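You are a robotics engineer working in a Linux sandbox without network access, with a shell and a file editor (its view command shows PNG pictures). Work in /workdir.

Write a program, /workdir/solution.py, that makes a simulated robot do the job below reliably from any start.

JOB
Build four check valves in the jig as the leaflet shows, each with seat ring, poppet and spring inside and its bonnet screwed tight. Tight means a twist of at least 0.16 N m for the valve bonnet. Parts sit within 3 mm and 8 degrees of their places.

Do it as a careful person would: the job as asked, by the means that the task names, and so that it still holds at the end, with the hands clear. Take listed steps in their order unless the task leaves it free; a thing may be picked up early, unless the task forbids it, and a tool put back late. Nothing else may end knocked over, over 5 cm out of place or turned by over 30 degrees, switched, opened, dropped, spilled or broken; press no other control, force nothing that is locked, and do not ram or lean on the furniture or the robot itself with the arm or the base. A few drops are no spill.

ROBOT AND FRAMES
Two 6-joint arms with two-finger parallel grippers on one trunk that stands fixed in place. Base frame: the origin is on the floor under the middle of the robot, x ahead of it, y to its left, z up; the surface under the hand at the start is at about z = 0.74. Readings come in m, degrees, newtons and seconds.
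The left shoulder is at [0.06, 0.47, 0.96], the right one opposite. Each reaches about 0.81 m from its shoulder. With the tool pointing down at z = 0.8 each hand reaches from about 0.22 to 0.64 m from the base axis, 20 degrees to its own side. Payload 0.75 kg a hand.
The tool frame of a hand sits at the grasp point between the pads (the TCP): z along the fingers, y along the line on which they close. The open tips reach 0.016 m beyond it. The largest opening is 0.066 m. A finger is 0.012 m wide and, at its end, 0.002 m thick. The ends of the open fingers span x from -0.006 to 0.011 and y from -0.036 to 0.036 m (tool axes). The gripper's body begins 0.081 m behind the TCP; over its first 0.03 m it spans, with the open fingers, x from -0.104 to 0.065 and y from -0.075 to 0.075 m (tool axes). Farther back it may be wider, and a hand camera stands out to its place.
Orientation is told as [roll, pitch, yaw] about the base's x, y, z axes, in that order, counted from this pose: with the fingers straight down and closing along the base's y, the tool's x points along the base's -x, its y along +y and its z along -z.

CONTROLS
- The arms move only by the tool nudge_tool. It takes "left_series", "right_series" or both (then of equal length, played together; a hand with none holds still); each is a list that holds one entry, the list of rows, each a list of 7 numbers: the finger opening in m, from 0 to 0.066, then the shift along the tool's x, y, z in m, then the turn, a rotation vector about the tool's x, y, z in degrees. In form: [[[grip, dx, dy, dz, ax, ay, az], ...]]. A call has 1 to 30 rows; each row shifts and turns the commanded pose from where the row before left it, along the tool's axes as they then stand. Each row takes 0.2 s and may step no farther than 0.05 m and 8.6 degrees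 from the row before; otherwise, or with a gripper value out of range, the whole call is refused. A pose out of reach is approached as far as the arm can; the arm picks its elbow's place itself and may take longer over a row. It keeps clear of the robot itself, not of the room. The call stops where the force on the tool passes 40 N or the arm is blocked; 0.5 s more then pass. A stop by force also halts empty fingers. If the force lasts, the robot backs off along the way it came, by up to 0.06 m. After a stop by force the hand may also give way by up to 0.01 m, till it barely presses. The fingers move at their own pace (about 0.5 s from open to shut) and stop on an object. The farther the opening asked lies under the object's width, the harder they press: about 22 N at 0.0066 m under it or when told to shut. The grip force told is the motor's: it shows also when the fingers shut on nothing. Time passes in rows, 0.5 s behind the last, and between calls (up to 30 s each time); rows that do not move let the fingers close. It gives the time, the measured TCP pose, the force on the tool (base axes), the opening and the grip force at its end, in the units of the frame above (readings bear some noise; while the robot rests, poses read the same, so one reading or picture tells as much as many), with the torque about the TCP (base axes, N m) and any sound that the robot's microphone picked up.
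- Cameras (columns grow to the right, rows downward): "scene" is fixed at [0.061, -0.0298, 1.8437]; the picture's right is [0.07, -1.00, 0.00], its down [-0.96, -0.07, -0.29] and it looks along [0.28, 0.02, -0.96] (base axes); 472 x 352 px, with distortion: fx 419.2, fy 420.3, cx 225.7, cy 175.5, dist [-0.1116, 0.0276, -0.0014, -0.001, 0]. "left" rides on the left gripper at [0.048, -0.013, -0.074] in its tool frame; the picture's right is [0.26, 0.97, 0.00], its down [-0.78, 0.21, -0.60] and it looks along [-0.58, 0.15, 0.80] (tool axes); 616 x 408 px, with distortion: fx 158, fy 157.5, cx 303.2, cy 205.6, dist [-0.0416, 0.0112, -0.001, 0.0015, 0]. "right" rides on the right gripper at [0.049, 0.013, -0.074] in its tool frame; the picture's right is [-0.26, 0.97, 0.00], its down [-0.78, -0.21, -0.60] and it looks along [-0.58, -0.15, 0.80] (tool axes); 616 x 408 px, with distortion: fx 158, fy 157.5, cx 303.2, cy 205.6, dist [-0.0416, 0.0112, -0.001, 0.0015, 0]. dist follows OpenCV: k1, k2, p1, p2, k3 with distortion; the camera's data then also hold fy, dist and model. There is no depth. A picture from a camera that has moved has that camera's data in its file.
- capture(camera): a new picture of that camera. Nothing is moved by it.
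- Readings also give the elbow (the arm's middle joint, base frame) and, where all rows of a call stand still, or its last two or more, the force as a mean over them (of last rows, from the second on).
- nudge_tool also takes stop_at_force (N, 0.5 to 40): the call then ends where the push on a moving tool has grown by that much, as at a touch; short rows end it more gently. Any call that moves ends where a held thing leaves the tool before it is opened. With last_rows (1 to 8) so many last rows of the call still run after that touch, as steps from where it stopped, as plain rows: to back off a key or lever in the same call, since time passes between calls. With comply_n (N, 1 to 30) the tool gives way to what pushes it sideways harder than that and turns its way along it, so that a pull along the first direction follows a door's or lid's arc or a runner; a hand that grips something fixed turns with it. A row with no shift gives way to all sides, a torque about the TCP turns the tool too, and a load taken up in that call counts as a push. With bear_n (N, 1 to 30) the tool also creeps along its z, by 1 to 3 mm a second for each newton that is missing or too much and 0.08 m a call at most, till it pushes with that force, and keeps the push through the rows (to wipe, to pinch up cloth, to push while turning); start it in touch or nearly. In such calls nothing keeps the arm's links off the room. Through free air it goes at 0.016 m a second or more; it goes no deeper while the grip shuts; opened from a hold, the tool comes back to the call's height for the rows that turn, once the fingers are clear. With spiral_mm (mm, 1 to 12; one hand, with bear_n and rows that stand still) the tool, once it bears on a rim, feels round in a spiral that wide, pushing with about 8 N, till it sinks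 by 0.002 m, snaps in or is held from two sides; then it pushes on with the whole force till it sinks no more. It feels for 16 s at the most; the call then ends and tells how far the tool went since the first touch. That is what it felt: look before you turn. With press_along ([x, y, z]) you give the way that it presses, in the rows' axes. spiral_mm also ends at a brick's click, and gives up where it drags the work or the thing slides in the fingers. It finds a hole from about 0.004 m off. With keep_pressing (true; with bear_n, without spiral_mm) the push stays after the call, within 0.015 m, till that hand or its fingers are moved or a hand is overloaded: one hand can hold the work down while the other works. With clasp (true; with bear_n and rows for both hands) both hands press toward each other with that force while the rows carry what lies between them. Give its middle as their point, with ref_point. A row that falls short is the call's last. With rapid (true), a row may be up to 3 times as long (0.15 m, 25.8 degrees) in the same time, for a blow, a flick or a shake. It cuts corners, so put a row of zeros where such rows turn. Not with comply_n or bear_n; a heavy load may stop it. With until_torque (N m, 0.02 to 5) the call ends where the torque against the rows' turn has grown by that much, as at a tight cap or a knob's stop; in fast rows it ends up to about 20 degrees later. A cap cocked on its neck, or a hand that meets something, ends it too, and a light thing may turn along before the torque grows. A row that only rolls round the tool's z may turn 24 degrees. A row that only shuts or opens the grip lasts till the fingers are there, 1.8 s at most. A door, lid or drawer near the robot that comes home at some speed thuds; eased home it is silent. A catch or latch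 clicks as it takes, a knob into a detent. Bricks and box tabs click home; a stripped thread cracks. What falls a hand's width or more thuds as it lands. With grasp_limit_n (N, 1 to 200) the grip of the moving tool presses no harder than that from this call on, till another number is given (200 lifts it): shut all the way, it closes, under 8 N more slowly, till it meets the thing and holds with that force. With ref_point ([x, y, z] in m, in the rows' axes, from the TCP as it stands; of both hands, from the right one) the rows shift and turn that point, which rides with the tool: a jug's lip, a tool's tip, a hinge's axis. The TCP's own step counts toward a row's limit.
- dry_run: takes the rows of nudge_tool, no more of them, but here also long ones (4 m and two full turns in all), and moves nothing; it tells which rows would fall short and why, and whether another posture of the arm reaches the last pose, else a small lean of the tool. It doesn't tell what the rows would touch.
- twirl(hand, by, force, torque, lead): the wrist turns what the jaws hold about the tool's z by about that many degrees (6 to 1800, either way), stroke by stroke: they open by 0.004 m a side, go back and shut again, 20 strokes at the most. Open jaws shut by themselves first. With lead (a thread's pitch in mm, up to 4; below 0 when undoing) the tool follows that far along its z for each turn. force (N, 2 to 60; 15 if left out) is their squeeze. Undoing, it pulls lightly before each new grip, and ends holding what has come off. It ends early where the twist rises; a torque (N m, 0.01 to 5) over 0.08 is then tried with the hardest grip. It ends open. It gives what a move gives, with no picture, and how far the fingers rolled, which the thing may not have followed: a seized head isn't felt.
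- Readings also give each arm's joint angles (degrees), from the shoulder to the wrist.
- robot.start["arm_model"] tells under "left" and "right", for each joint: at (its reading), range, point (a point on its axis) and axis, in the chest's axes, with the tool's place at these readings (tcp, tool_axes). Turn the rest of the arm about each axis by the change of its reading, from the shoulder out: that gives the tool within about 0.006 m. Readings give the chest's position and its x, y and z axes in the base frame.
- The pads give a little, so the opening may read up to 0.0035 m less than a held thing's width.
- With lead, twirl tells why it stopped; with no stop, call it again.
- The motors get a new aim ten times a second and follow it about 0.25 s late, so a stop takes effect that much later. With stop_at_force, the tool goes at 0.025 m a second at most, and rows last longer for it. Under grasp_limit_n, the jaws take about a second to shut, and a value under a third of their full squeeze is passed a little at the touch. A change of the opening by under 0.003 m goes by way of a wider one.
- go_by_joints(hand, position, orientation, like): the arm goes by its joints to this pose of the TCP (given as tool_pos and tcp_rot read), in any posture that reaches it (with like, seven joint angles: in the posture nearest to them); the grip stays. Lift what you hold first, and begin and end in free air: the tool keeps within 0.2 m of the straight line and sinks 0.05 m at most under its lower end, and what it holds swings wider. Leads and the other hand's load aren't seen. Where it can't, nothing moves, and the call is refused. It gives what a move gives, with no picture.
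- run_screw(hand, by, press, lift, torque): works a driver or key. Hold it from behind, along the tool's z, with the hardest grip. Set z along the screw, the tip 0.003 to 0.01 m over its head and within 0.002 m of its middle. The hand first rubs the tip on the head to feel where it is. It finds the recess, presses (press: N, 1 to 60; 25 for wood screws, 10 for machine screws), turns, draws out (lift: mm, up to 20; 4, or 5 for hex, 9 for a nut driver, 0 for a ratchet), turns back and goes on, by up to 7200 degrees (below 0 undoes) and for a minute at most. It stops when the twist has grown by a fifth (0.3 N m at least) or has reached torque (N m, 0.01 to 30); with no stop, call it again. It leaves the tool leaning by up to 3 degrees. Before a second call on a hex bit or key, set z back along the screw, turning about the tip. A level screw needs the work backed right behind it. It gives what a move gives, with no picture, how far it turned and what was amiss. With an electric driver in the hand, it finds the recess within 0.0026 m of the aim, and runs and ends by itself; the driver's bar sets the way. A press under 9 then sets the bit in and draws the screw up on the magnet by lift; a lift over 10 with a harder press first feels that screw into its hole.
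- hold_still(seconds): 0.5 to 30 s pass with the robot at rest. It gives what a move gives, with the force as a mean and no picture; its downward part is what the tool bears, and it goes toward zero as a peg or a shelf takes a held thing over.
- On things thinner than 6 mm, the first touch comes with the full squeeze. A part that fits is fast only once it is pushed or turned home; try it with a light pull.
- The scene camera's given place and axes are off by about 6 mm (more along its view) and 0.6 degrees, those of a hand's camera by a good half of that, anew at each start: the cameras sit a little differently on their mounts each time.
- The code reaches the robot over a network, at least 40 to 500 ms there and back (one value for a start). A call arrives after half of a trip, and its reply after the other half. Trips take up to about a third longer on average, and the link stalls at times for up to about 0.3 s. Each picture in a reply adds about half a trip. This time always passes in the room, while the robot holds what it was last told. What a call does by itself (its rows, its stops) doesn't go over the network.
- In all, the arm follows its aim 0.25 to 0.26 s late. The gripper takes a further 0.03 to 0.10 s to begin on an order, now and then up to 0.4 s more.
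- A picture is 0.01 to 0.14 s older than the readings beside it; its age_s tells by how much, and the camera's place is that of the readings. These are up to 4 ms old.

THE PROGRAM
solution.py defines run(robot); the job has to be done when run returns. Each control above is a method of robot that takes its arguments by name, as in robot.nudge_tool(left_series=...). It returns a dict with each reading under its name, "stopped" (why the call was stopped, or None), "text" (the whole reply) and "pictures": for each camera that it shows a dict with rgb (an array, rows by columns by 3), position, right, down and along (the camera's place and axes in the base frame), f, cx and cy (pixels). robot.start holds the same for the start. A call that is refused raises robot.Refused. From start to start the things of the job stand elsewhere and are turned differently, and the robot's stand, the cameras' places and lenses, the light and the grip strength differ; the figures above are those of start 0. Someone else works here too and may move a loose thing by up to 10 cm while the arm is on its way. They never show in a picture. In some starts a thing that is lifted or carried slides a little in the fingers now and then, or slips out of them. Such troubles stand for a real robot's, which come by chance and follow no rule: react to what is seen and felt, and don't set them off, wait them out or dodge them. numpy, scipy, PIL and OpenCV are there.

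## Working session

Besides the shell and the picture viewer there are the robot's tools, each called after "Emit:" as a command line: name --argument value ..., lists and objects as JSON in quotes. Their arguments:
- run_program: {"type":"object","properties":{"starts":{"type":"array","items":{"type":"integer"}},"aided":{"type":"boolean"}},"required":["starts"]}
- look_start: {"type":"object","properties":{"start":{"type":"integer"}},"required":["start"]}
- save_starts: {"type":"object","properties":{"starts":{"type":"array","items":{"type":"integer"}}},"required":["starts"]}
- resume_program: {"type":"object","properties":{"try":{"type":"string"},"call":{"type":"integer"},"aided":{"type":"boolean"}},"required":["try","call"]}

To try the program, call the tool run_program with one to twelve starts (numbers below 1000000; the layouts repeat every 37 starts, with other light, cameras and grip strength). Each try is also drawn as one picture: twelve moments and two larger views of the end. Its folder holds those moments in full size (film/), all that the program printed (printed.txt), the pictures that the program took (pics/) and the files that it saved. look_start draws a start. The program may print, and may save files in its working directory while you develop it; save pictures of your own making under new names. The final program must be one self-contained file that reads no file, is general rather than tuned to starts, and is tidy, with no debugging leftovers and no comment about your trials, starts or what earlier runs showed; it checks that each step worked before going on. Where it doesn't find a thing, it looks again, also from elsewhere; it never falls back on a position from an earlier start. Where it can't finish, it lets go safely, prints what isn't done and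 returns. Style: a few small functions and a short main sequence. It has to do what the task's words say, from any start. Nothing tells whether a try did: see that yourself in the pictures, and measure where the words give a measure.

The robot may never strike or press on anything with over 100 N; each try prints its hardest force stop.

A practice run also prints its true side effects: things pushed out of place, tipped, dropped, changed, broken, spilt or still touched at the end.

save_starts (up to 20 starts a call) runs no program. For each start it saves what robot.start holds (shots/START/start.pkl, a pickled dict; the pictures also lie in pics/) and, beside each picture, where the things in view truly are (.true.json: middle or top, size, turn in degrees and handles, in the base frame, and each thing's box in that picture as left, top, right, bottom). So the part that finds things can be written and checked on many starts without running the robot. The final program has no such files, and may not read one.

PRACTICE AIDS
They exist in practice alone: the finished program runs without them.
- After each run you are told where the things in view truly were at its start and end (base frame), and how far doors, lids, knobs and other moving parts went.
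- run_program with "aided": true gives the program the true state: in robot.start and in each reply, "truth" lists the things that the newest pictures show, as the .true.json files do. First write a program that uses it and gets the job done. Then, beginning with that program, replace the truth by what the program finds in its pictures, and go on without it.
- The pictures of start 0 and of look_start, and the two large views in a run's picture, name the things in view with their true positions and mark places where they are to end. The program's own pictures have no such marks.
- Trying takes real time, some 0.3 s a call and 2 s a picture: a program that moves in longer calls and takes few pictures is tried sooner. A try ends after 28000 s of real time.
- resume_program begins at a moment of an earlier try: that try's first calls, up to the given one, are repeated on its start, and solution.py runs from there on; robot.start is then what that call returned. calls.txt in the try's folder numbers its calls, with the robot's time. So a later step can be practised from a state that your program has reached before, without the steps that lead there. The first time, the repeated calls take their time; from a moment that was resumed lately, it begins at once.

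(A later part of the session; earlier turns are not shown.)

```bash
cd /workdir && cat src/a_*.py src/b_*.py src/c_*.py
```

```text
import itertools

import cv2
import numpy as np
from scipy.spatial.transform import Rotation

MM = 1e-3
UP = np.array([0.0, 0.0, 1.0])
TABLE = 0.74
SHOULDER = {"left": np.array([0.06, 0.47, 0.96]), "right": np.array([0.06, -0.47, 0.96])}
UPPER_ARM, ELBOW_BEND, FOREARM, WRIST = np.hypot(0.06, 0.3), np.arctan2(0.06, 0.3), 0.3, 0.1994
FINGERS_DOWN = np.diag([-1.0, 1.0, -1.0])


class Stuck(Exception):
    """A step that could not be done."""


class Mishap(Exception):
    """Something went otherwise than planned, so the step is begun again."""


class Stopped(Mishap):
    """The robot ended a move early."""


# ---------------------------------------------------------------- geometry

def frame(position=(0, 0, 0), turn=(0, 0, 0)):
    """A 4 x 4 pose from a position and a rotation vector."""
    pose = np.eye(4)
    pose[:3, :3], pose[:3, 3] = cv2.Rodrigues(np.array(turn, float))[0], position
    return pose


def vector(pose):
    return np.r_[pose[:3, 3], Rotation.from_matrix(pose[:3, :3]).as_rotvec()]


def at(pose, points):
    return np.asarray(points) @ pose[:3, :3].T + pose[:3, 3]


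inv = np.linalg.inv
norm = np.linalg.norm


def unit(v):
    return v / np.maximum(norm(v, axis=-1, keepdims=True), 1e-12)


def apart_by(a, b):
    """The level distance between two poses."""
    return norm(a[:2, 3] - b[:2, 3])


def between(a, b, metres, degrees, least=1):
    """Poses from a (left out) to b in even steps no longer than given."""
    d = vector(inv(a) @ b)
    n = int(max(least, np.ceil(norm(d[:3]) / metres), np.ceil(np.degrees(norm(d[3:])) / degrees)))
    return [a @ frame(d[:3] * k / n, d[3:] * k / n) for k in range(1, n + 1)]


def leaning(position, lean, heading):
    """A tool pose with level closing line whose fingers lean out towards heading (degrees)."""
    pose = frame(position)
    pose[:3, :3] = Rotation.from_euler("yz", [-lean, heading], degrees=True).as_matrix() @ FINGERS_DOWN
    return pose


def forward(side, joints):
    pose = frame(SHOULDER[side])
    for angle, axis, link in zip(joints, (2, 1, 1, 2, 1, 2), ([0, 0, 0], [0, 0, 0], [0.06, 0, 0.3],
                                                              [0, 0, FOREARM], [0, 0, 0], [0, 0, 0])):
        pose = pose @ frame(link, np.eye(3)[axis] * angle)
    return pose @ frame([0, 0, WRIST])


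def inverse(side, pose):
    """The six joint angles, elbow up, that bring the tool to a pose."""
    wrist = pose[:3, 3] - WRIST * pose[:3, 2] - SHOULDER[side]
    out, span, waist = np.hypot(*wrist[:2]), norm(wrist), np.arctan2(wrist[1], wrist[0])
    upper = np.arctan2(out, wrist[2]) - np.arccos(
        np.clip((UPPER_ARM ** 2 + span ** 2 - FOREARM ** 2) / (2 * UPPER_ARM * span), -1, 1))
    fore = np.arctan2(out - UPPER_ARM * np.sin(upper), wrist[2] - UPPER_ARM * np.cos(upper))
    rest = Rotation.from_euler("ZY", [waist, fore]).inv() * Rotation.from_matrix(pose[:3, :3])
    return np.r_[waist, upper - ELBOW_BEND, fore - upper + ELBOW_BEND, rest.as_euler("ZYZ")]


def least_squares(errors, x, spread, prior=0, scale=None, rounds=3):
    """Gauss-Newton with a normal prior; errors beyond scale count less. Gives x and its information."""
    for _ in range(rounds):
        e = errors(x)
        slope = np.array([(errors(x + d) - e) / 1e-6 for d in np.eye(len(x)) * 1e-6])
        weighted = slope if scale is None else slope / (1 + (e / scale) ** 2)
        information = weighted @ slope.T + np.diag(np.power(spread, -2.0))
        x = x - np.linalg.solve(information, weighted @ e + (x - prior) / np.square(spread))
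    return x, information


# ---------------------------------------------------------------- pictures and edge models

class View:
    """A hand camera's picture, the camera's pose, and the pixels that show nothing useful."""

    def __init__(self, picture, pose):
        self.rgb, self.pose = picture["rgb"].astype(np.float32), pose
        self.focal = np.array([picture["f"], picture["fy"]])
        self.centre = np.array([picture["cx"], picture["cy"]])
        self.lens = np.array(picture["dist"], float)
        self.hidden = np.zeros(self.rgb.shape[:2], np.uint8)

    def pixel(self, points, pose=None):
        """Where points show that are given in the world, or in a frame with this pose in the camera's."""
        p = at(inv(self.pose) if pose is None else pose, points)
        x, y = np.moveaxis(np.clip(p[..., :2] / np.maximum(p[..., 2:], MM), -3, 3), -1, 0)
        (k1, k2, p1, p2), r = self.lens[:4], x * x + y * y
        bend = 1 + k1 * r + k2 * r * r
        return self.centre + self.focal * np.stack([x * bend + 2 * p1 * x * y + p2 * (r + 2 * x * x),
                                                    y * bend + 2 * p2 * x * y + p1 * (r + 2 * y * y)], -1)

    def shows(self, pixels):
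        i = np.round(pixels).astype(int)
        inside = np.clip(i, 3, np.array(self.hidden.shape[::-1]) - 4)
        return (i == inside).all(-1) & (self.hidden[inside[..., 1], inside[..., 0]] == 0)

    def hide(self, points, pose=None, margin=2):
        hull = cv2.convexHull(np.round(self.pixel(points, pose)).astype(np.int32))
        cv2.fillConvexPoly(self.hidden, hull, 1)
        cv2.polylines(self.hidden, [hull], True, 1, 2 * margin + 1)

    def normals(self, edges, pose):
        """The pixels of edge points and the outward direction across the edge at each."""
        pixels = self.pixel(edges[:, :3], pose)
        along = unit(self.pixel(edges[:, :3] + 1e-4 * edges[:, 3:6], pose) - pixels)
        outward = self.pixel(edges[:, :3] + 1e-4 * edges[:, 6:9], pose) - pixels
        across = np.c_[along[:, 1], -along[:, 0]]
        return pixels, across * np.where((outward * across).sum(1) < 0, -1, 1)[:, None]


def sample(image, pixels):
    pixels = pixels.astype(np.float32)
    return cv2.remap(image, pixels[..., 0], pixels[..., 1], cv2.INTER_CUBIC, borderMode=cv2.BORDER_REPLICATE)


def steps_across(image, pixels, across, reach):
    """Offsets up to reach pixels along each direction, and the image's rise (or change of colour) there.

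    Steps are placed in linear light, where blur does not shift them, and sized in grey levels."""
    offsets = np.arange(-reach - 1, reach + 1.1, 0.5)
    light = sample(image ** 2.2, pixels[:, None] + across[:, None] * offsets[:, None])
    level = np.maximum(light.mean(1, keepdims=True), 20 ** 2.2)
    rise = (light[:, 2:] - light[:, :-2]) / (2.2 * level ** (1.2 / 2.2))
    return offsets[1:-1], rise if image.ndim == 2 else norm(rise, axis=2)


def nearest_step(offsets, strength):
    """For each line the offset and strength of the strongest step, near ones preferred."""
    before, here, after = strength[:, :-2], strength[:, 1:-1], strength[:, 2:]
    peaks = here * (here >= before) * (here >= after)
    k = np.arange(len(here)), np.argmax(peaks * np.exp(-(offsets[1:-1] / offsets[-2]) ** 2), 1)
    fine = (before[k] - after[k]) / np.minimum(before[k] - 2 * here[k] + after[k], -1e-6)
    return offsets[1:-1][k[1]] + np.clip(fine / 4, -0.25, 0.25), peaks[k]


def line(a, b, outward, count):
    """Edge points (place, direction, outward side) on a straight edge given in mm."""
    a, b = np.array(a) * MM, np.array(b) * MM
    return np.c_[np.linspace(a, b, count), np.tile(np.r_[unit(b - a), outward], (count, 1))]


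class Shape:
    """A solid of round (48-sided) and six-sided pieces; each is a loop of (radius, height) in mm."""

    def __init__(self, *pieces):
        self.edges = np.vstack([self.edges_of(sides, np.array(loop) * MM) for sides, loop in pieces])
        self.points = self.edges[:, :3]
        self.sections = []
        for sides, loop in pieces:
            section = np.zeros((260, 160), np.uint8)
            cv2.fillPoly(section, [np.round(np.array(loop) * 64).astype(np.int32)], 1, shift=4)
            self.sections.append((sides, cv2.erode(section, np.ones((3, 3))) > 0))

    @staticmethod
    def edges_of(sides, loop):
        """Rows of place, direction, the two faces' normals and kind (0 smooth, 1 ridge, 2 groove)."""
        angle = np.arange(sides) * 2 * np.pi / sides
        out, round_ = np.c_[np.cos(angle), np.sin(angle), 0 * angle], np.c_[-np.sin(angle), np.cos(angle), 0 * angle]
        half, run = np.tan(np.pi / sides), np.roll(loop, -1, 0) - loop
        faces = [dz * out - dr * UP for dr, dz in unit(run)]
        rows = []
        for j, (r, z) in enumerate(loop):
            ridge = run[j - 1, 0] * run[j, 1] > run[j - 1, 1] * run[j, 0]
            for f in (np.linspace(-0.8, 0.8, 8) if sides == 6 else [0]) if r else []:
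                rows.append(np.c_[r * (out + f * half * round_) + z * UP, round_, faces[j - 1], faces[j],
                                  np.full(sides, 1 if ridge else 2)])
            count = int(run[j, 1] / (1.3 * MM))
            for f in (np.arange(count) + 0.5) / max(count, 1):
                corner, (r1, z1) = out + half * round_, loop[j] + f * run[j]
                rows.append(np.c_[r1 * corner + z1 * UP, unit(run[j, 0] * corner + run[j, 1] * UP), faces[j],
                                  np.roll(faces[j], -1, 0), np.full(sides, sides == 6)])
        return np.vstack(rows)

    def blocks(self, points, direction):
        """Which rays from these points along these directions run into the solid."""
        p = points[:, None] + unit(direction)[:, None] * (np.arange(1, 60, 1.3) * MM)[:, None]
        x, y, row = np.abs(p[..., 0]), np.abs(p[..., 1]), np.clip(p[..., 2] * 4000 + 0.5, -1, 259).astype(int)
        hit = np.zeros(len(points), bool)
        for sides, section in self.sections:
            radius = np.maximum(x, 0.5 * x + 0.866 * y) if sides == 6 else np.hypot(x, y)
            hit |= (section[row, np.minimum(radius * 4000 + 0.5, 159).astype(int)] & (p[..., 2] > 0)).any(1)
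        return hit

    def seen_from(self, eye):
        """The edges in sight (place, direction, outward side), and which of them lie on the outline."""
        e = self.edges
        first, second = (((eye - e[:, :3]) * e[:, k:k + 3]).sum(1) > 0 for k in (6, 9))
        keep = np.where(first ^ second, e[:, 12] < 2, first & (e[:, 12] > 0))
        keep[keep] = ~self.blocks(e[keep, :3], eye - e[keep, :3])
        e, rim = e[keep], (first ^ second)[keep]
        return np.c_[e[:, :6], e[:, 6:9] + e[:, 9:12]], rim & ~self.blocks(e[:, :3], e[:, :3] - eye)


# ---------------------------------------------------------------- the arms

OPEN = 0.066
FINGER_EDGES = np.vstack([line((-2, 0.4, 13), (-23.4, 6.3, -46), (-1, 0, 0), 30),
                          line((0, 0.1, 16), (7, 0.1, 16), (0, 0, 1), 6),
                          line((9.2, 3.9, 13), (18, 22.2, -30), (1, 1, 0), 26),
                          line((8.6, 4.9, -32), (10.3, 5.8, -41), (-1, 0, 0), 5),
                          line((11, 7.2, -54.8), (17, 7.2, -54.8), (0, 0, 1), 6)])
FINGER_BLOCKS = np.array([[(-1, 0, 16), (8.5, 0, 16), (-1, 2.6, 16), (8.6, 2.6, 16),
                           (-25, 6.5, -50), (-25, 30, -50), (20, 6, -42), (20.5, 27.5, -42)],
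                          [(20, 6, -41), (20, 31, -41), (28, 7, -48), (28, 34, -48),
                           (-26, 7, -53), (-20, 8, -80), (30, 7, -75), (30, 45, -75)]]) * MM
TIP = np.array([5.5, 0, 16]) * MM
JOINT_FRICTION = np.radians([0.16, 1.2, 0.33, 0.1, 0.11, 0.1])
JOINT_SAG = np.radians([0, -1.5, -0.4, 0, 0, 0])
JOINT_SLACK = np.radians([0.05, 0.1, 0.2, 0.25, 0.25, 0.3])


def both_fingers(points, opening):
    """Rows that start with a point on one finger, for both fingers at this opening."""
    moved = points + np.eye(points.shape[-1])[1] * opening / 2
    return np.concatenate([moved, moved * np.resize([1, -1, 1], points.shape[-1])])


class Hand:
    """One arm. Its poses are true ones: the readings corrected by what its camera has seen."""

    def __init__(self, robot, side):
        self.robot, self.side, self.sign = robot, side, 1 if side == "left" else -1
        self.reading, self.grip = robot.start, OPEN
        self.aim = self.read_pose()
        self.told_mount = inv(self.aim) @ self.camera_pose(robot.start["pictures"][side])
        self.mount = frame([0.049, -0.013 * self.sign, -0.074])
        self.mount[:3, :3] = self.told_mount[:3, :3]
        self.bend, self.offset = np.zeros(9), np.eye(4)
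        self.load, self.origin, self.adrift = None, None, False
        self.trim, self.posture = np.zeros(6), self.read("joint angles").tolist()

    @staticmethod
    def camera_pose(picture):
        pose = frame(picture["position"])
        pose[:3, :3] = Rotation.from_matrix(np.c_[picture["right"], picture["down"], picture["along"]]).as_matrix()
        return pose

    def read(self, name):
        return np.array(self.reading[f"{self.side}_{name}"])

    def read_pose(self):
        pose = frame(self.read("tool_pos"))
        pose[:3, :3] = Rotation.from_euler("xyz", self.read("tcp_rot"), degrees=True).as_matrix() @ FINGERS_DOWN
        return pose

    def model(self, joints, bend):
        """The tool's pose at these joint readings, given the joints' offsets and the shoulder's."""
        return self.offset @ frame(bend[6:]) @ forward(self.side, joints + bend[:6])

    def joints_for(self, pose):
        return inverse(self.side, frame(-self.bend[6:]) @ inv(self.offset) @ pose) - self.bend[:6]

    def aim_for(self, joints, sliding=0):
        """The pose to command for these joint angles: it leads them by their sag and, as they slide, by their friction."""
        lead = JOINT_SAG + sliding * JOINT_FRICTION
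        lead[1] *= norm((at(forward(self.side, joints), -0.1 * UP) - SHOULDER[self.side])[:2]) / 0.5
        return forward(self.side, joints + lead + self.trim)

    def reaches(self, pose, spare=1.0):
        """Whether the arm gets there with its elbow and wrist well bent; plans keep some room to spare."""
        if norm(pose[:3, 3] - WRIST * pose[:3, 2] - SHOULDER[self.side] - self.bend[6:]) > 0.596 - 0.008 * spare:
            return False
        joints = np.degrees(self.joints_for(pose))
        return (joints[1] < 68.5 - 2 * spare and abs(joints[3]) < 120 - 25 * spare
                and 8 + 7 * spare < joints[4] < 112 - 12 * spare and abs(joints[5]) < 165 - 10 * spare)

    @property
    def joints(self):
        return inverse(self.side, self.read_pose())

    @property
    def pose(self):
        return self.model(self.joints, self.bend)

    def look(self):
        picture = self.robot.capture(camera=self.side)["pictures"][self.side]
        joints = inverse(self.side, self.camera_pose(picture) @ inv(self.told_mount))
        view = View(picture, self.model(joints, self.bend) @ self.mount)
        view.joints, view.opening = joints, float(self.read("gripper_width"))
        self.hide_fingers(view)
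        return view

    def hide_fingers(self, view):
        view.hidden[:] = 0
        view.hidden[340:] = 1
        for block in both_fingers(FINGER_BLOCKS, view.opening):
            view.hide(block, inv(self.mount))

    def send(self, aims, rests=0, **options):
        """Step the commanded pose through these aims, then rest for some rows."""
        rows = []
        for aim in aims:
            for pose in between(self.aim, aim, 0.048, 8.4):
                step = vector(inv(self.aim) @ pose)
                shift, turn = step[:3].round(4), np.degrees(step[3:]).round(2)
                rows.append([self.grip, *shift.tolist(), *turn.tolist()])
                self.aim = self.aim @ frame(shift, np.radians(turn))
        rows += [[self.grip, 0, 0, 0, 0, 0, 0]] * rests
        for k in range(0, len(rows), 30):
            self.reading = self.robot.nudge_tool(**{f"{self.side}_series": [rows[k:k + 30]]}, **options)
            if self.reading["stopped"]:
                self.aim, self.adrift = self.read_pose(), True
                raise Stopped(self.reading["stopped"])

    def jump(self, pose):
        """Go by the joints through free air, which also tells the commanded pose exactly."""
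        self.trim, self.adrift = np.zeros(6), False
        self.aim = self.aim_for(self.joints_for(pose))
        angles = Rotation.from_matrix(self.aim[:3, :3] @ FINGERS_DOWN).as_euler("xyz", degrees=True)
        try:
            self.reading = self.robot.go_by_joints(hand=self.side, position=self.aim[:3, 3].tolist(),
                                                   orientation=angles.tolist(), like=self.posture)
        except self.robot.Refused:
            self.aim = self.aim_for(self.joints)

    def rise(self, height):
        """Go straight up. After a stop only plain steps are safe, until a jump has told the commanded pose anew."""
        if self.adrift:
            self.send(between(self.aim, frame(max(height, 0.06) * UP) @ self.aim, 0.012, 6))
            self.jump(self.pose)
        else:
            self.steer([self.joints_for(pose) for pose in between(self.pose, frame(height * UP) @ self.pose, 0.008, 6)])

    def steer(self, way, learn=0.5, rests=0, boldness=1, sinking=False, **options):
        """Go through these joint angles, and learn from what is missed at the end."""
        joints, sliding, aims = self.joints, 0, []
        for wanted in way:
            joints, sliding = wanted, np.clip(sliding + (wanted - joints) / JOINT_SLACK, -1, 1)
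            sliding[1] = 1 if sinking else sliding[1]
            aims.append(self.aim_for(joints, boldness * sliding))
        self.send(between(self.aim, aims[0], 0.048, 8.4, 4) + aims[1:], rests, **options)
        if np.abs(joints - self.joints).max() > np.radians(12):
            self.aim, self.adrift = self.read_pose(), True
            raise Mishap(f"the {self.side} arm did not get where it was sent")
        self.trim = np.clip(self.trim + learn * np.clip(joints - self.joints, -0.02, 0.02), -0.03, 0.03)

    def move(self, *goals, pace=0.02, **options):
        """Go straight from goal to goal."""
        if not all(self.reaches(goal, 0) for goal in goals):
            raise Mishap(f"the way is out of the {self.side} arm's reach")
        poses = [pose for a, b in zip((self.pose, *goals), goals) for pose in between(a, b, pace, 6)]
        self.steer([self.joints_for(pose) for pose in poses], **options)

    def settle(self, goal, level=0.7 * MM, height=1.5 * MM, tries=8):
        """Move until the fingertips are that near to where the goal puts them."""
        for attempt in range(tries):
            self.move(goal, learn=0.3, boldness=1 - 0.03 * attempt)
            miss = at(self.pose, TIP) - at(goal, TIP)
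            if norm(miss[:2]) < level and abs(miss[2]) < height:
                return True
        return False

    def wiggle(self, radius):
        """Go once round a small level circle, keeping up the downward push."""
        angles = np.linspace(0, 2.5 * np.pi, 11)
        self.send([frame(radius * np.array([np.cos(a), np.sin(a), 0])) @ self.aim for a in angles] + [self.aim])

    def set_grip(self, opening, **options):
        self.grip = float(opening)
        self.send([], 3, **options)
```

```bash
cd /workdir && cat src/d_*.py src/e_*.py
```

```text
# ---------------------------------------------------------------- the jig, and calibration by it

PLATE = TABLE + 12 * MM
NEST = Shape((6, [(25.05, 0), (25.05, 10.4), (16.55, 10.4), (16.55, 0)]))
NESTS = np.outer([-1.5, -0.5, 0.5, 1.5], [64 * MM, 0, 0])
PLATE_EDGES = np.vstack([line((-128, 49.1 * s, 0), (128, 49.1 * s, 0), (0, -s, 0), 45) for s in (-1, 1)]
                        + [line((133.8 * s, -45, 0), (133.8 * s, 45, 0), (-s, 0, 0), 16) for s in (-1, 1)])


def follow(view, image, edges_at, pose_of, spread, reaches, least):
    """Fit x so that edges, placed in the camera's frame by pose_of(x), lie on rises of the image.

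    Gives x, its information and the share of the edge points that found their rise."""
    x = np.zeros(len(spread))
    for reach in reaches:
        edges = edges_at(pose_of(x))
        if len(edges) < 20:
            return x, np.diag(np.power(spread, -2.0)), 0
        pixels, across = view.normals(edges, pose_of(x))
        offset, rise = nearest_step(*steps_across(image, pixels, across, reach))
        weight, found = np.clip(rise / least - 0.5, 0, 1) * 3 / reach, pixels + across * offset[:, None]

        def errors(y):
            return weight * ((view.pixel(edges[:, :3], pose_of(y)) - found) * across).sum(1)
        x, information = least_squares(errors, x, spread, scale=0.6)
    return x, information, np.mean((weight > 0) & (np.abs(errors(x)) < 0.6 * weight))


def calibrate_mount(hand, views):
    """Find where the camera sits on the gripper from the outline of the open, dark fingers."""
    edges, mount = both_fingers(FINGER_EDGES, views[0].opening), hand.mount
    brightest = np.max([view.rgb.max(2) for view in views], 0)
    x, _, share = follow(views[0], np.sqrt(brightest), lambda pose: edges,
                         lambda x: inv(frame(x[:3]) @ mount @ frame(turn=x[3:])),
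                         [4 * MM] * 3 + [0.006] * 3, (14, 10, 6, 4, 2, 2), 0.7)
    hand.mount = frame(x[:3]) @ mount @ frame(turn=x[3:])
    return share


def jig_edges(view, pose):
    """The edges between the dark nests, the bright plate and the table that this view shows."""
    eye, edges = inv(pose)[:3, 3], [PLATE_EDGES]
    for nest in NESTS:
        seen, outline = NEST.seen_from(eye - nest)
        edges.append(seen[outline] + np.r_[nest, np.zeros(6)])
    edges = np.vstack(edges)
    return edges[view.shows(view.pixel(edges[:, :3], pose)) & (at(pose, edges[:, :3])[:, 2] > 0.02)]


def track_jig(view, pose, reaches=(4, 2, 1.5), spread=(3 * MM, 0.01)):
    """The jig's pose in the camera's frame, refined from a guess, with information and share found."""
    x, information, share = follow(view, view.rgb[..., 0], lambda p: jig_edges(view, p),
                                   lambda x: frame(x[:3], x[3:]) @ pose, np.repeat(spread, 3), reaches, 12)
    return frame(x[:3], x[3:]) @ pose, information, share


def find_jig(view):
    """Look for four dark rings in a row; give the jig's pose in the camera's frame, or None."""
    grid = np.stack(np.meshgrid(np.arange(0.33, 0.7, 2 * MM), np.arange(-0.36, 0.32, 2 * MM), PLATE + 5 * MM), -1)[:, :, 0]
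    radius = np.hypot(*np.mgrid[-17:18, -17:18]) * 2
    likeness = cv2.matchTemplate(sample(view.rgb[..., 0], view.pixel(grid)),
                                 np.float32(np.abs(radius - 22) > 6.5), cv2.TM_CCOEFF_NORMED)
    peaks = (likeness == cv2.dilate(likeness, np.ones((15, 15)))) & (likeness > 0.3)
    rings, score, best = grid[17:-17, 17:-17][peaks], likeness[peaks], (0, None)
    for a in rings:
        for b in rings[(np.abs(rings - a - [0, 0.192, 0]) < 0.04).all(1)]:
            gaps = norm(np.linspace(a, b, 4)[:, None] - rings, axis=2)
            if gaps.min(1).max() < 7 * MM:
                best = max(best, (score[gaps.argmin(1)].sum(), rings[gaps.argmin(1)]), key=lambda c: c[0])
    if best[1] is None:
        return None
    guess = inv(view.pose) @ frame(np.r_[best[1].mean(0)[:2], PLATE], [0, 0, np.pi / 2])
    x, _ = least_squares(lambda x: (view.pixel(NESTS + 5 * MM * UP, frame(x[:3], x[3:]) @ guess)
                                    - view.pixel(best[1])).ravel(), np.zeros(6), [0.02] * 3 + [0.07] * 3)
    pose, _, share = track_jig(view, frame(x[:3], x[3:]) @ guess, (8, 8, 5, 3, 2, 1.5), (0.02, 0.1))
    return pose if share > 0.6 else None


def bearing(hand, point):
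    """The direction from a hand's shoulder to a point, in degrees."""
    dx, dy = (point - SHOULDER[hand.side])[:2]
    return np.degrees(np.arctan2(dy, dx))


def tips_at(point, lean, heading):
    return leaning(point, lean, heading) @ frame(-TIP)


def fit_arms(sightings, jig):
    """Fit each arm's bends, and the jig's place, to where the cameras saw the jig."""
    hands = list(dict.fromkeys(hand for hand, *_ in sightings))

    def jig_pose(x):
        return frame([x[0], x[1], PLATE], x[2] * UP)

    def errors(x):
        bends = dict(zip(hands, x[3:].reshape(-1, 9)))
        return np.concatenate([weight @ vector(inv(hand.model(joints, bends[hand]) @ hand.mount) @ jig_pose(x) @ inv(seen))
                               for hand, joints, seen, weight in sightings])
    x, _ = least_squares(errors, np.r_[jig[:2, 3], vector(jig)[5], np.concatenate([h.bend for h in hands])],
                         np.r_[1e3, 1e3, 1e3, np.tile([0.02, 0.02, 0.03, 0.05, 0.05, 0.05, 2 * MM, 2 * MM, 3 * MM], len(hands))],
                         scale=3)
    for hand, bend in zip(hands, x[3:].reshape(-1, 9)):
        hand.bend = bend
    return jig_pose(x)


def sighting(hand, view, guess, reaches=(8, 5, 3, 2, 1.5)):
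    seen, information, share = track_jig(view, guess, reaches, (8 * MM, 0.03))
    spread = inv(information) + np.diag(np.repeat([0.7 * MM, 0.004], 3)) ** 2
    return [(hand, view.joints, seen, np.linalg.cholesky(inv(spread)).T)] if share > 0.55 else []


def calibrate(hand, sightings):
    """Find the jig with this hand's camera and view it from several postures. Gives the jig's pose."""
    s, views = hand.sign, []
    for x, y, lean in ((0.42, 0.07, 35), (0.47, 0.12, 40), (0.38, 0.02, 30), (0.4, 0.16, 45)):
        hand.move(tips_at([x, y * s, 0.93], lean, -25 * s), rests=1)
        views.append(hand.look())
        seen = find_jig(views[-1])
        if seen is not None:
            break
    else:
        raise Stuck("the jig is not to be seen")
    sightings += sighting(hand, views[-1], seen)
    jig = fit_arms(sightings, views[-1].pose @ seen)
    for back, side, height, lean, heading in ((0.05, 0.06, 0.15, 30, -45), (0.02, 0.1, 0.14, 32, -75), (0.04, 0.05, 0.12, 35, -15),
                                              (0.15, 0.2, 0.15, 45, -25), (0.06, 0.16, 0.13, 25, -40), (0.03, 0.07, 0.11, 30, -45)):
        pose = tips_at(jig[:3, 3] + [-back, side * s, height], lean, heading * s)
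        while not hand.reaches(pose, 0.3):
            pose = frame([-0.01, 0.01 * s, 0]) @ pose
        hand.move(pose, rests=1)
        views.append(hand.look())
        sightings += sighting(hand, views[-1], inv(views[-1].pose) @ jig)
        jig = fit_arms(sightings, jig)
    if calibrate_mount(hand, views) < 0.5 or sum(h is hand for h, *_ in sightings) < 4:
        raise Stuck(f"the {hand.side} camera could not be calibrated")
    return fit_arms(sightings, jig)


# ---------------------------------------------------------------- the parts, and finding them

def prism(radius, low, high, sides=24):
    """The corners of an upright prism given in mm; radius is the distance of its sides."""
    angle = (np.arange(2 * sides) + 0.5) * 2 * np.pi / sides
    radius = radius / np.cos(np.pi / sides)
    return np.c_[radius * np.cos(angle), radius * np.sin(angle), np.repeat([low, high], sides)] * MM


class Kind:
    """A kind of part, with its shape and its look in its material's map. The measures are in mm:

    grip is how high and how wide it is gripped; heights are those of its foot over the nest's floor
    where it begins to go in, where it is let go, and where it then rests."""

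    def __init__(self, name, material, grip, heights, shape, patches):
        self.name, self.material, self.shape, self.patches = name, material, shape, patches
        self.grip_height, self.grip_width, self.entry, self.release, self.seat = np.r_[grip, heights] * MM
        self.six_sided, self.opening = material == "brass", self.grip_width + 12 * MM
        self.radius, self.height = norm(shape.points[:, :2], axis=1).max(), shape.points[:, 2].max()


BODY = Kind("body", "brass", (21, 29.5), (10.4, 0, 0),
            Shape((6, [(16, 0), (16, 14), (0, 14), (0, 0)]),
                  (48, [(15, 14), (15, 26), (14.1, 27), (14.1, 38), (13.3, 40), (11.5, 40), (11.5, 14)])),
            [(1, prism(16, 0, 14, 6)), (1, prism(14.3, 14, 40)), (1.6, prism(11.5, 40, 40))])
RING = Kind("seat ring", "white", (5.7, 20), (40, 36, 14),
            Shape((48, [(10.5, 0), (10.5, 6.8), (10, 7.3), (6.1, 7.3), (6.1, 0)])),
            [(0.2, prism(10.5, 0, 7)), (1, prism(10.5, 7, 7)), (-0.3, prism(6.1, 7, 7))])
POPPET = Kind("poppet", "steel", (16, 9), (40, 31, 22),
              Shape((48, [(9.25, 0), (10, 0.8), (10, 5.4), (4.6, 5.4), (4.6, 23.6), (3.5, 26), (0, 26), (0, 0)])),
              [(1, prism(10, 1, 5.4)), (1, prism(4.6, 5, 26))])
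SPRING = Kind("spring", "dark", (13, 14.5), (48, 33, 28),
              Shape((48, [(7.75, 0), (7.75, 20), (5.6, 20), (5.6, 0)])),
              [(1, prism(7.75, 0, 20))])
BONNET = Kind("bonnet", "brass", (13, 34), (40, 32.5, 33),
              Shape((6, [(17, 0), (17, 22), (0, 22), (0, 0)]),
                    (48, [(15.2, 22), (15.2, 23.5), (13.4, 25.6), (7.3, 25.6), (7.3, 44), (6.9, 46), (4.1, 46), (4.1, 22)])),
              [(1, prism(17, 0, 22, 6)), (1, prism(7.3, 22, 46)), (0.3, prism(4.1, 46, 46))])
KINDS = BODY, RING, POPPET, SPRING, BONNET


def materials(view):
    """How much each pixel looks like each material, judged against the green of the table."""
    r, g, b = np.moveaxis(view.rgb + 1, 2, 0)
    table = (g > 1.12 * r) & (g > 0.95 * b) & (b > 0.9 * r) & (g > 50) & (view.hidden == 0)
    green = np.median(view.rgb[table], 0) if table.sum() > 500 else np.float32([115, 150, 150])
    r, g, b = np.moveaxis((view.rgb + 1) / green, 2, 0)

    def ramp(value, low, high):
        return np.clip((value - low) / (high - low), 0, 1)
    brass, warm = ramp((r - b) / (r + b), 0.17, 0.35), (r - g) / (r + g)
    return {"brass": brass * (1 + 0.6 * ramp(warm, 0.24, 0.32)), "white": r * (1 - brass),
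            "steel": ramp(warm, 0.01, 0.1) * ramp(g, 0.45, 0.65) * (1 - brass),
            "dark": ramp(np.maximum(r * 0.8, b), 0.85, 0.45)}


def table_grid(low, high, height):
    x, y = np.meshgrid(*(np.arange(a, b, 2 * MM) for a, b in zip(low, high)))
    return np.dstack([x, y, np.full_like(x, height)])


def peaks(likeness, least):
    return (likeness == cv2.dilate(likeness, np.ones((13, 13)))) & (likeness > least)


def match(view, image, kind, pose, reach):
    """Slide a part's look by up to reach pixels over its material's map. Gives the best likeness and pose."""
    outlines = [view.pixel(at(pose, corners)) for _, corners in kind.patches]
    corners = np.vstack(outlines)
    margin = 2 + 0.12 * np.ptp(corners, axis=0).min()
    low, high = np.int32(corners.min(0) - margin), np.int32(corners.max(0) + margin + 2)
    if np.mean(view.shows(corners)) < 0.9:
        return 0, pose
    look = np.zeros((high - low)[::-1] * 3, np.float32)
    for (value, _), outline in zip(kind.patches, outlines):
        cv2.fillConvexPoly(look, cv2.convexHull(np.int32(((outline - low) * 3 + 1) * 16)), value, shift=4)
    look = cv2.GaussianBlur(look, (0, 0), 2)[1::3, 1::3]
    window = cv2.getRectSubPix(image, (high - low + 2 * reach).tolist(), ((low + high - 1) / 2).tolist())
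    _, likeness, _, place = cv2.minMaxLoc(cv2.matchTemplate(window, look, cv2.TM_CCOEFF_NORMED))
    middle = pose[:3, 3] + kind.height / 2 * UP
    slope = (view.pixel(middle + np.eye(3)[:2] * MM) - view.pixel(middle)) / MM
    return likeness, frame(np.r_[np.linalg.solve(slope.T, np.subtract(place, reach)), 0]) @ pose


def detect(view, kinds=KINDS):
    """The upright parts that a view shows, best first, as (likeness, kind, pose)."""
    eye, maps, found = view.pose[:3, 3], materials(view), []
    far = 1.4 * (eye[2] - TABLE)
    for kind in kinds:
        grid = table_grid(np.maximum(eye[:2] - far, (0.2, -0.62)), np.minimum(eye[:2] + far, (0.83, 0.58)),
                          TABLE + kind.height / 2)
        radius, pixels = np.hypot(*np.mgrid[-17:18, -17:18]) * 2 * MM - kind.radius, view.pixel(grid)
        inner, outer = radius < 0, np.abs(radius - 8 * MM) < 5 * MM
        contrast = cv2.filter2D(sample(maps["steel" if kind is RING else kind.material], pixels), -1,
                                inner / inner.sum() - outer / outer.sum())
        spots = peaks(contrast, 0.4) & view.shows(pixels) & (norm(grid[..., :2] - eye[:2], axis=2) < far)
        for spot, strength in zip(grid[spots], contrast[spots]):
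            reach = int(kind.height / 3 * view.focal[0] / norm(spot - eye)) + 2
            pose = match(view, maps[kind.material], kind, frame(np.r_[spot[:2], TABLE + 2 * MM]), reach)[1]
            likeness, pose = max((match(view, maps[kind.material], kind, pose @ frame(turn=yaw * UP), 2)
                                  for yaw in np.radians(range(0, 60 if kind.six_sided else 1, 10))), key=first)
            found.append((likeness + 0.17 * (kind is RING) + min(0, strength - 0.6), kind, pose))
    return apart([f for f in found if f[0] > 0.7])


def first(row):
    return row[0]


def apart(found):
    """Of things found at one place, keep the likeliest."""
    kept = []
    for row in sorted(found, key=first, reverse=True):
        if all(norm(row[2][:2, 3] - other[2][:2, 3]) > 24 * MM for other in kept):
            kept.append(row)
    return kept


def track(view, kind, pose, spread, covers=(), reaches=(3, 2, 1.5)):
    """Refine a part's pose by those of its edges that the covers (shape, pose) leave in sight.

    spread is its doubt in its own axes (mm, degrees). Gives the pose and the share of edges found."""
    middle = frame(kind.grip_height * UP)

    def placed(x):
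        return pose @ middle @ frame(x[:3], x[3:]) @ inv(middle)

    def edges_at(seen):
        edges, outline = kind.shape.seen_from(inv(seen)[:3, 3])
        edges = edges[view.shows(view.pixel(edges[:, :3], seen)) & (outline | (kind is not SPRING))]
        for shape, place in covers:
            points = at(inv(place) @ view.pose @ seen, edges[:, :3])
            edges = edges[~shape.blocks(points, at(inv(place), view.pose[:3, 3]) - points)]
        return edges
    x, _, share = follow(view, view.rgb, edges_at, lambda x: inv(view.pose) @ placed(x),
                         0.3 * np.r_[np.multiply(spread[:3], MM), np.radians(spread[3:])] + 1e-6, reaches, 14)
    return placed(x), share


def best_shifted(view, kind, pose, shifts):
    """Of a pose shifted in these ways, the one whose edges fall on the strongest steps of colour."""
    seen = inv(view.pose) @ pose
    edges, outline = kind.shape.seen_from(inv(seen)[:3, 3])
    edges = edges[outline | (kind is not SPRING)]
    across, pixels = view.normals(edges, seen)[1], view.pixel(at(pose, edges[:, :3]) + shifts[:, None])
    steps = norm(sample(view.rgb, pixels + 0.7 * across) - sample(view.rgb, pixels - 0.7 * across), axis=2)
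    score = np.sum(np.minimum(steps / 50, 1) * view.shows(pixels), 1) / (view.shows(pixels).sum(1) + 5)
    return frame(shifts[np.argmax(score - 12 * norm(shifts, axis=1))]) @ pose


def locate(view, kind, guesses, spread, covers=()):
    """Track a part from several guesses. Gives the fit that finds most of its edges, near the first guess if as good."""
    fits = [track(view, kind, guess, spread, covers) for guess in guesses]
    return max(fits, key=lambda fit: fit[1] - 15 * norm(fit[0][:3, 3] - guesses[0][:3, 3]))


def turned(kind, pose):
    """A pose, and for a six-sided part the other ways that it may be turned."""
    return [pose @ frame(turn=yaw * UP) for yaw in np.radians(range(0, 60 if kind.six_sided else 1, 12))]
```

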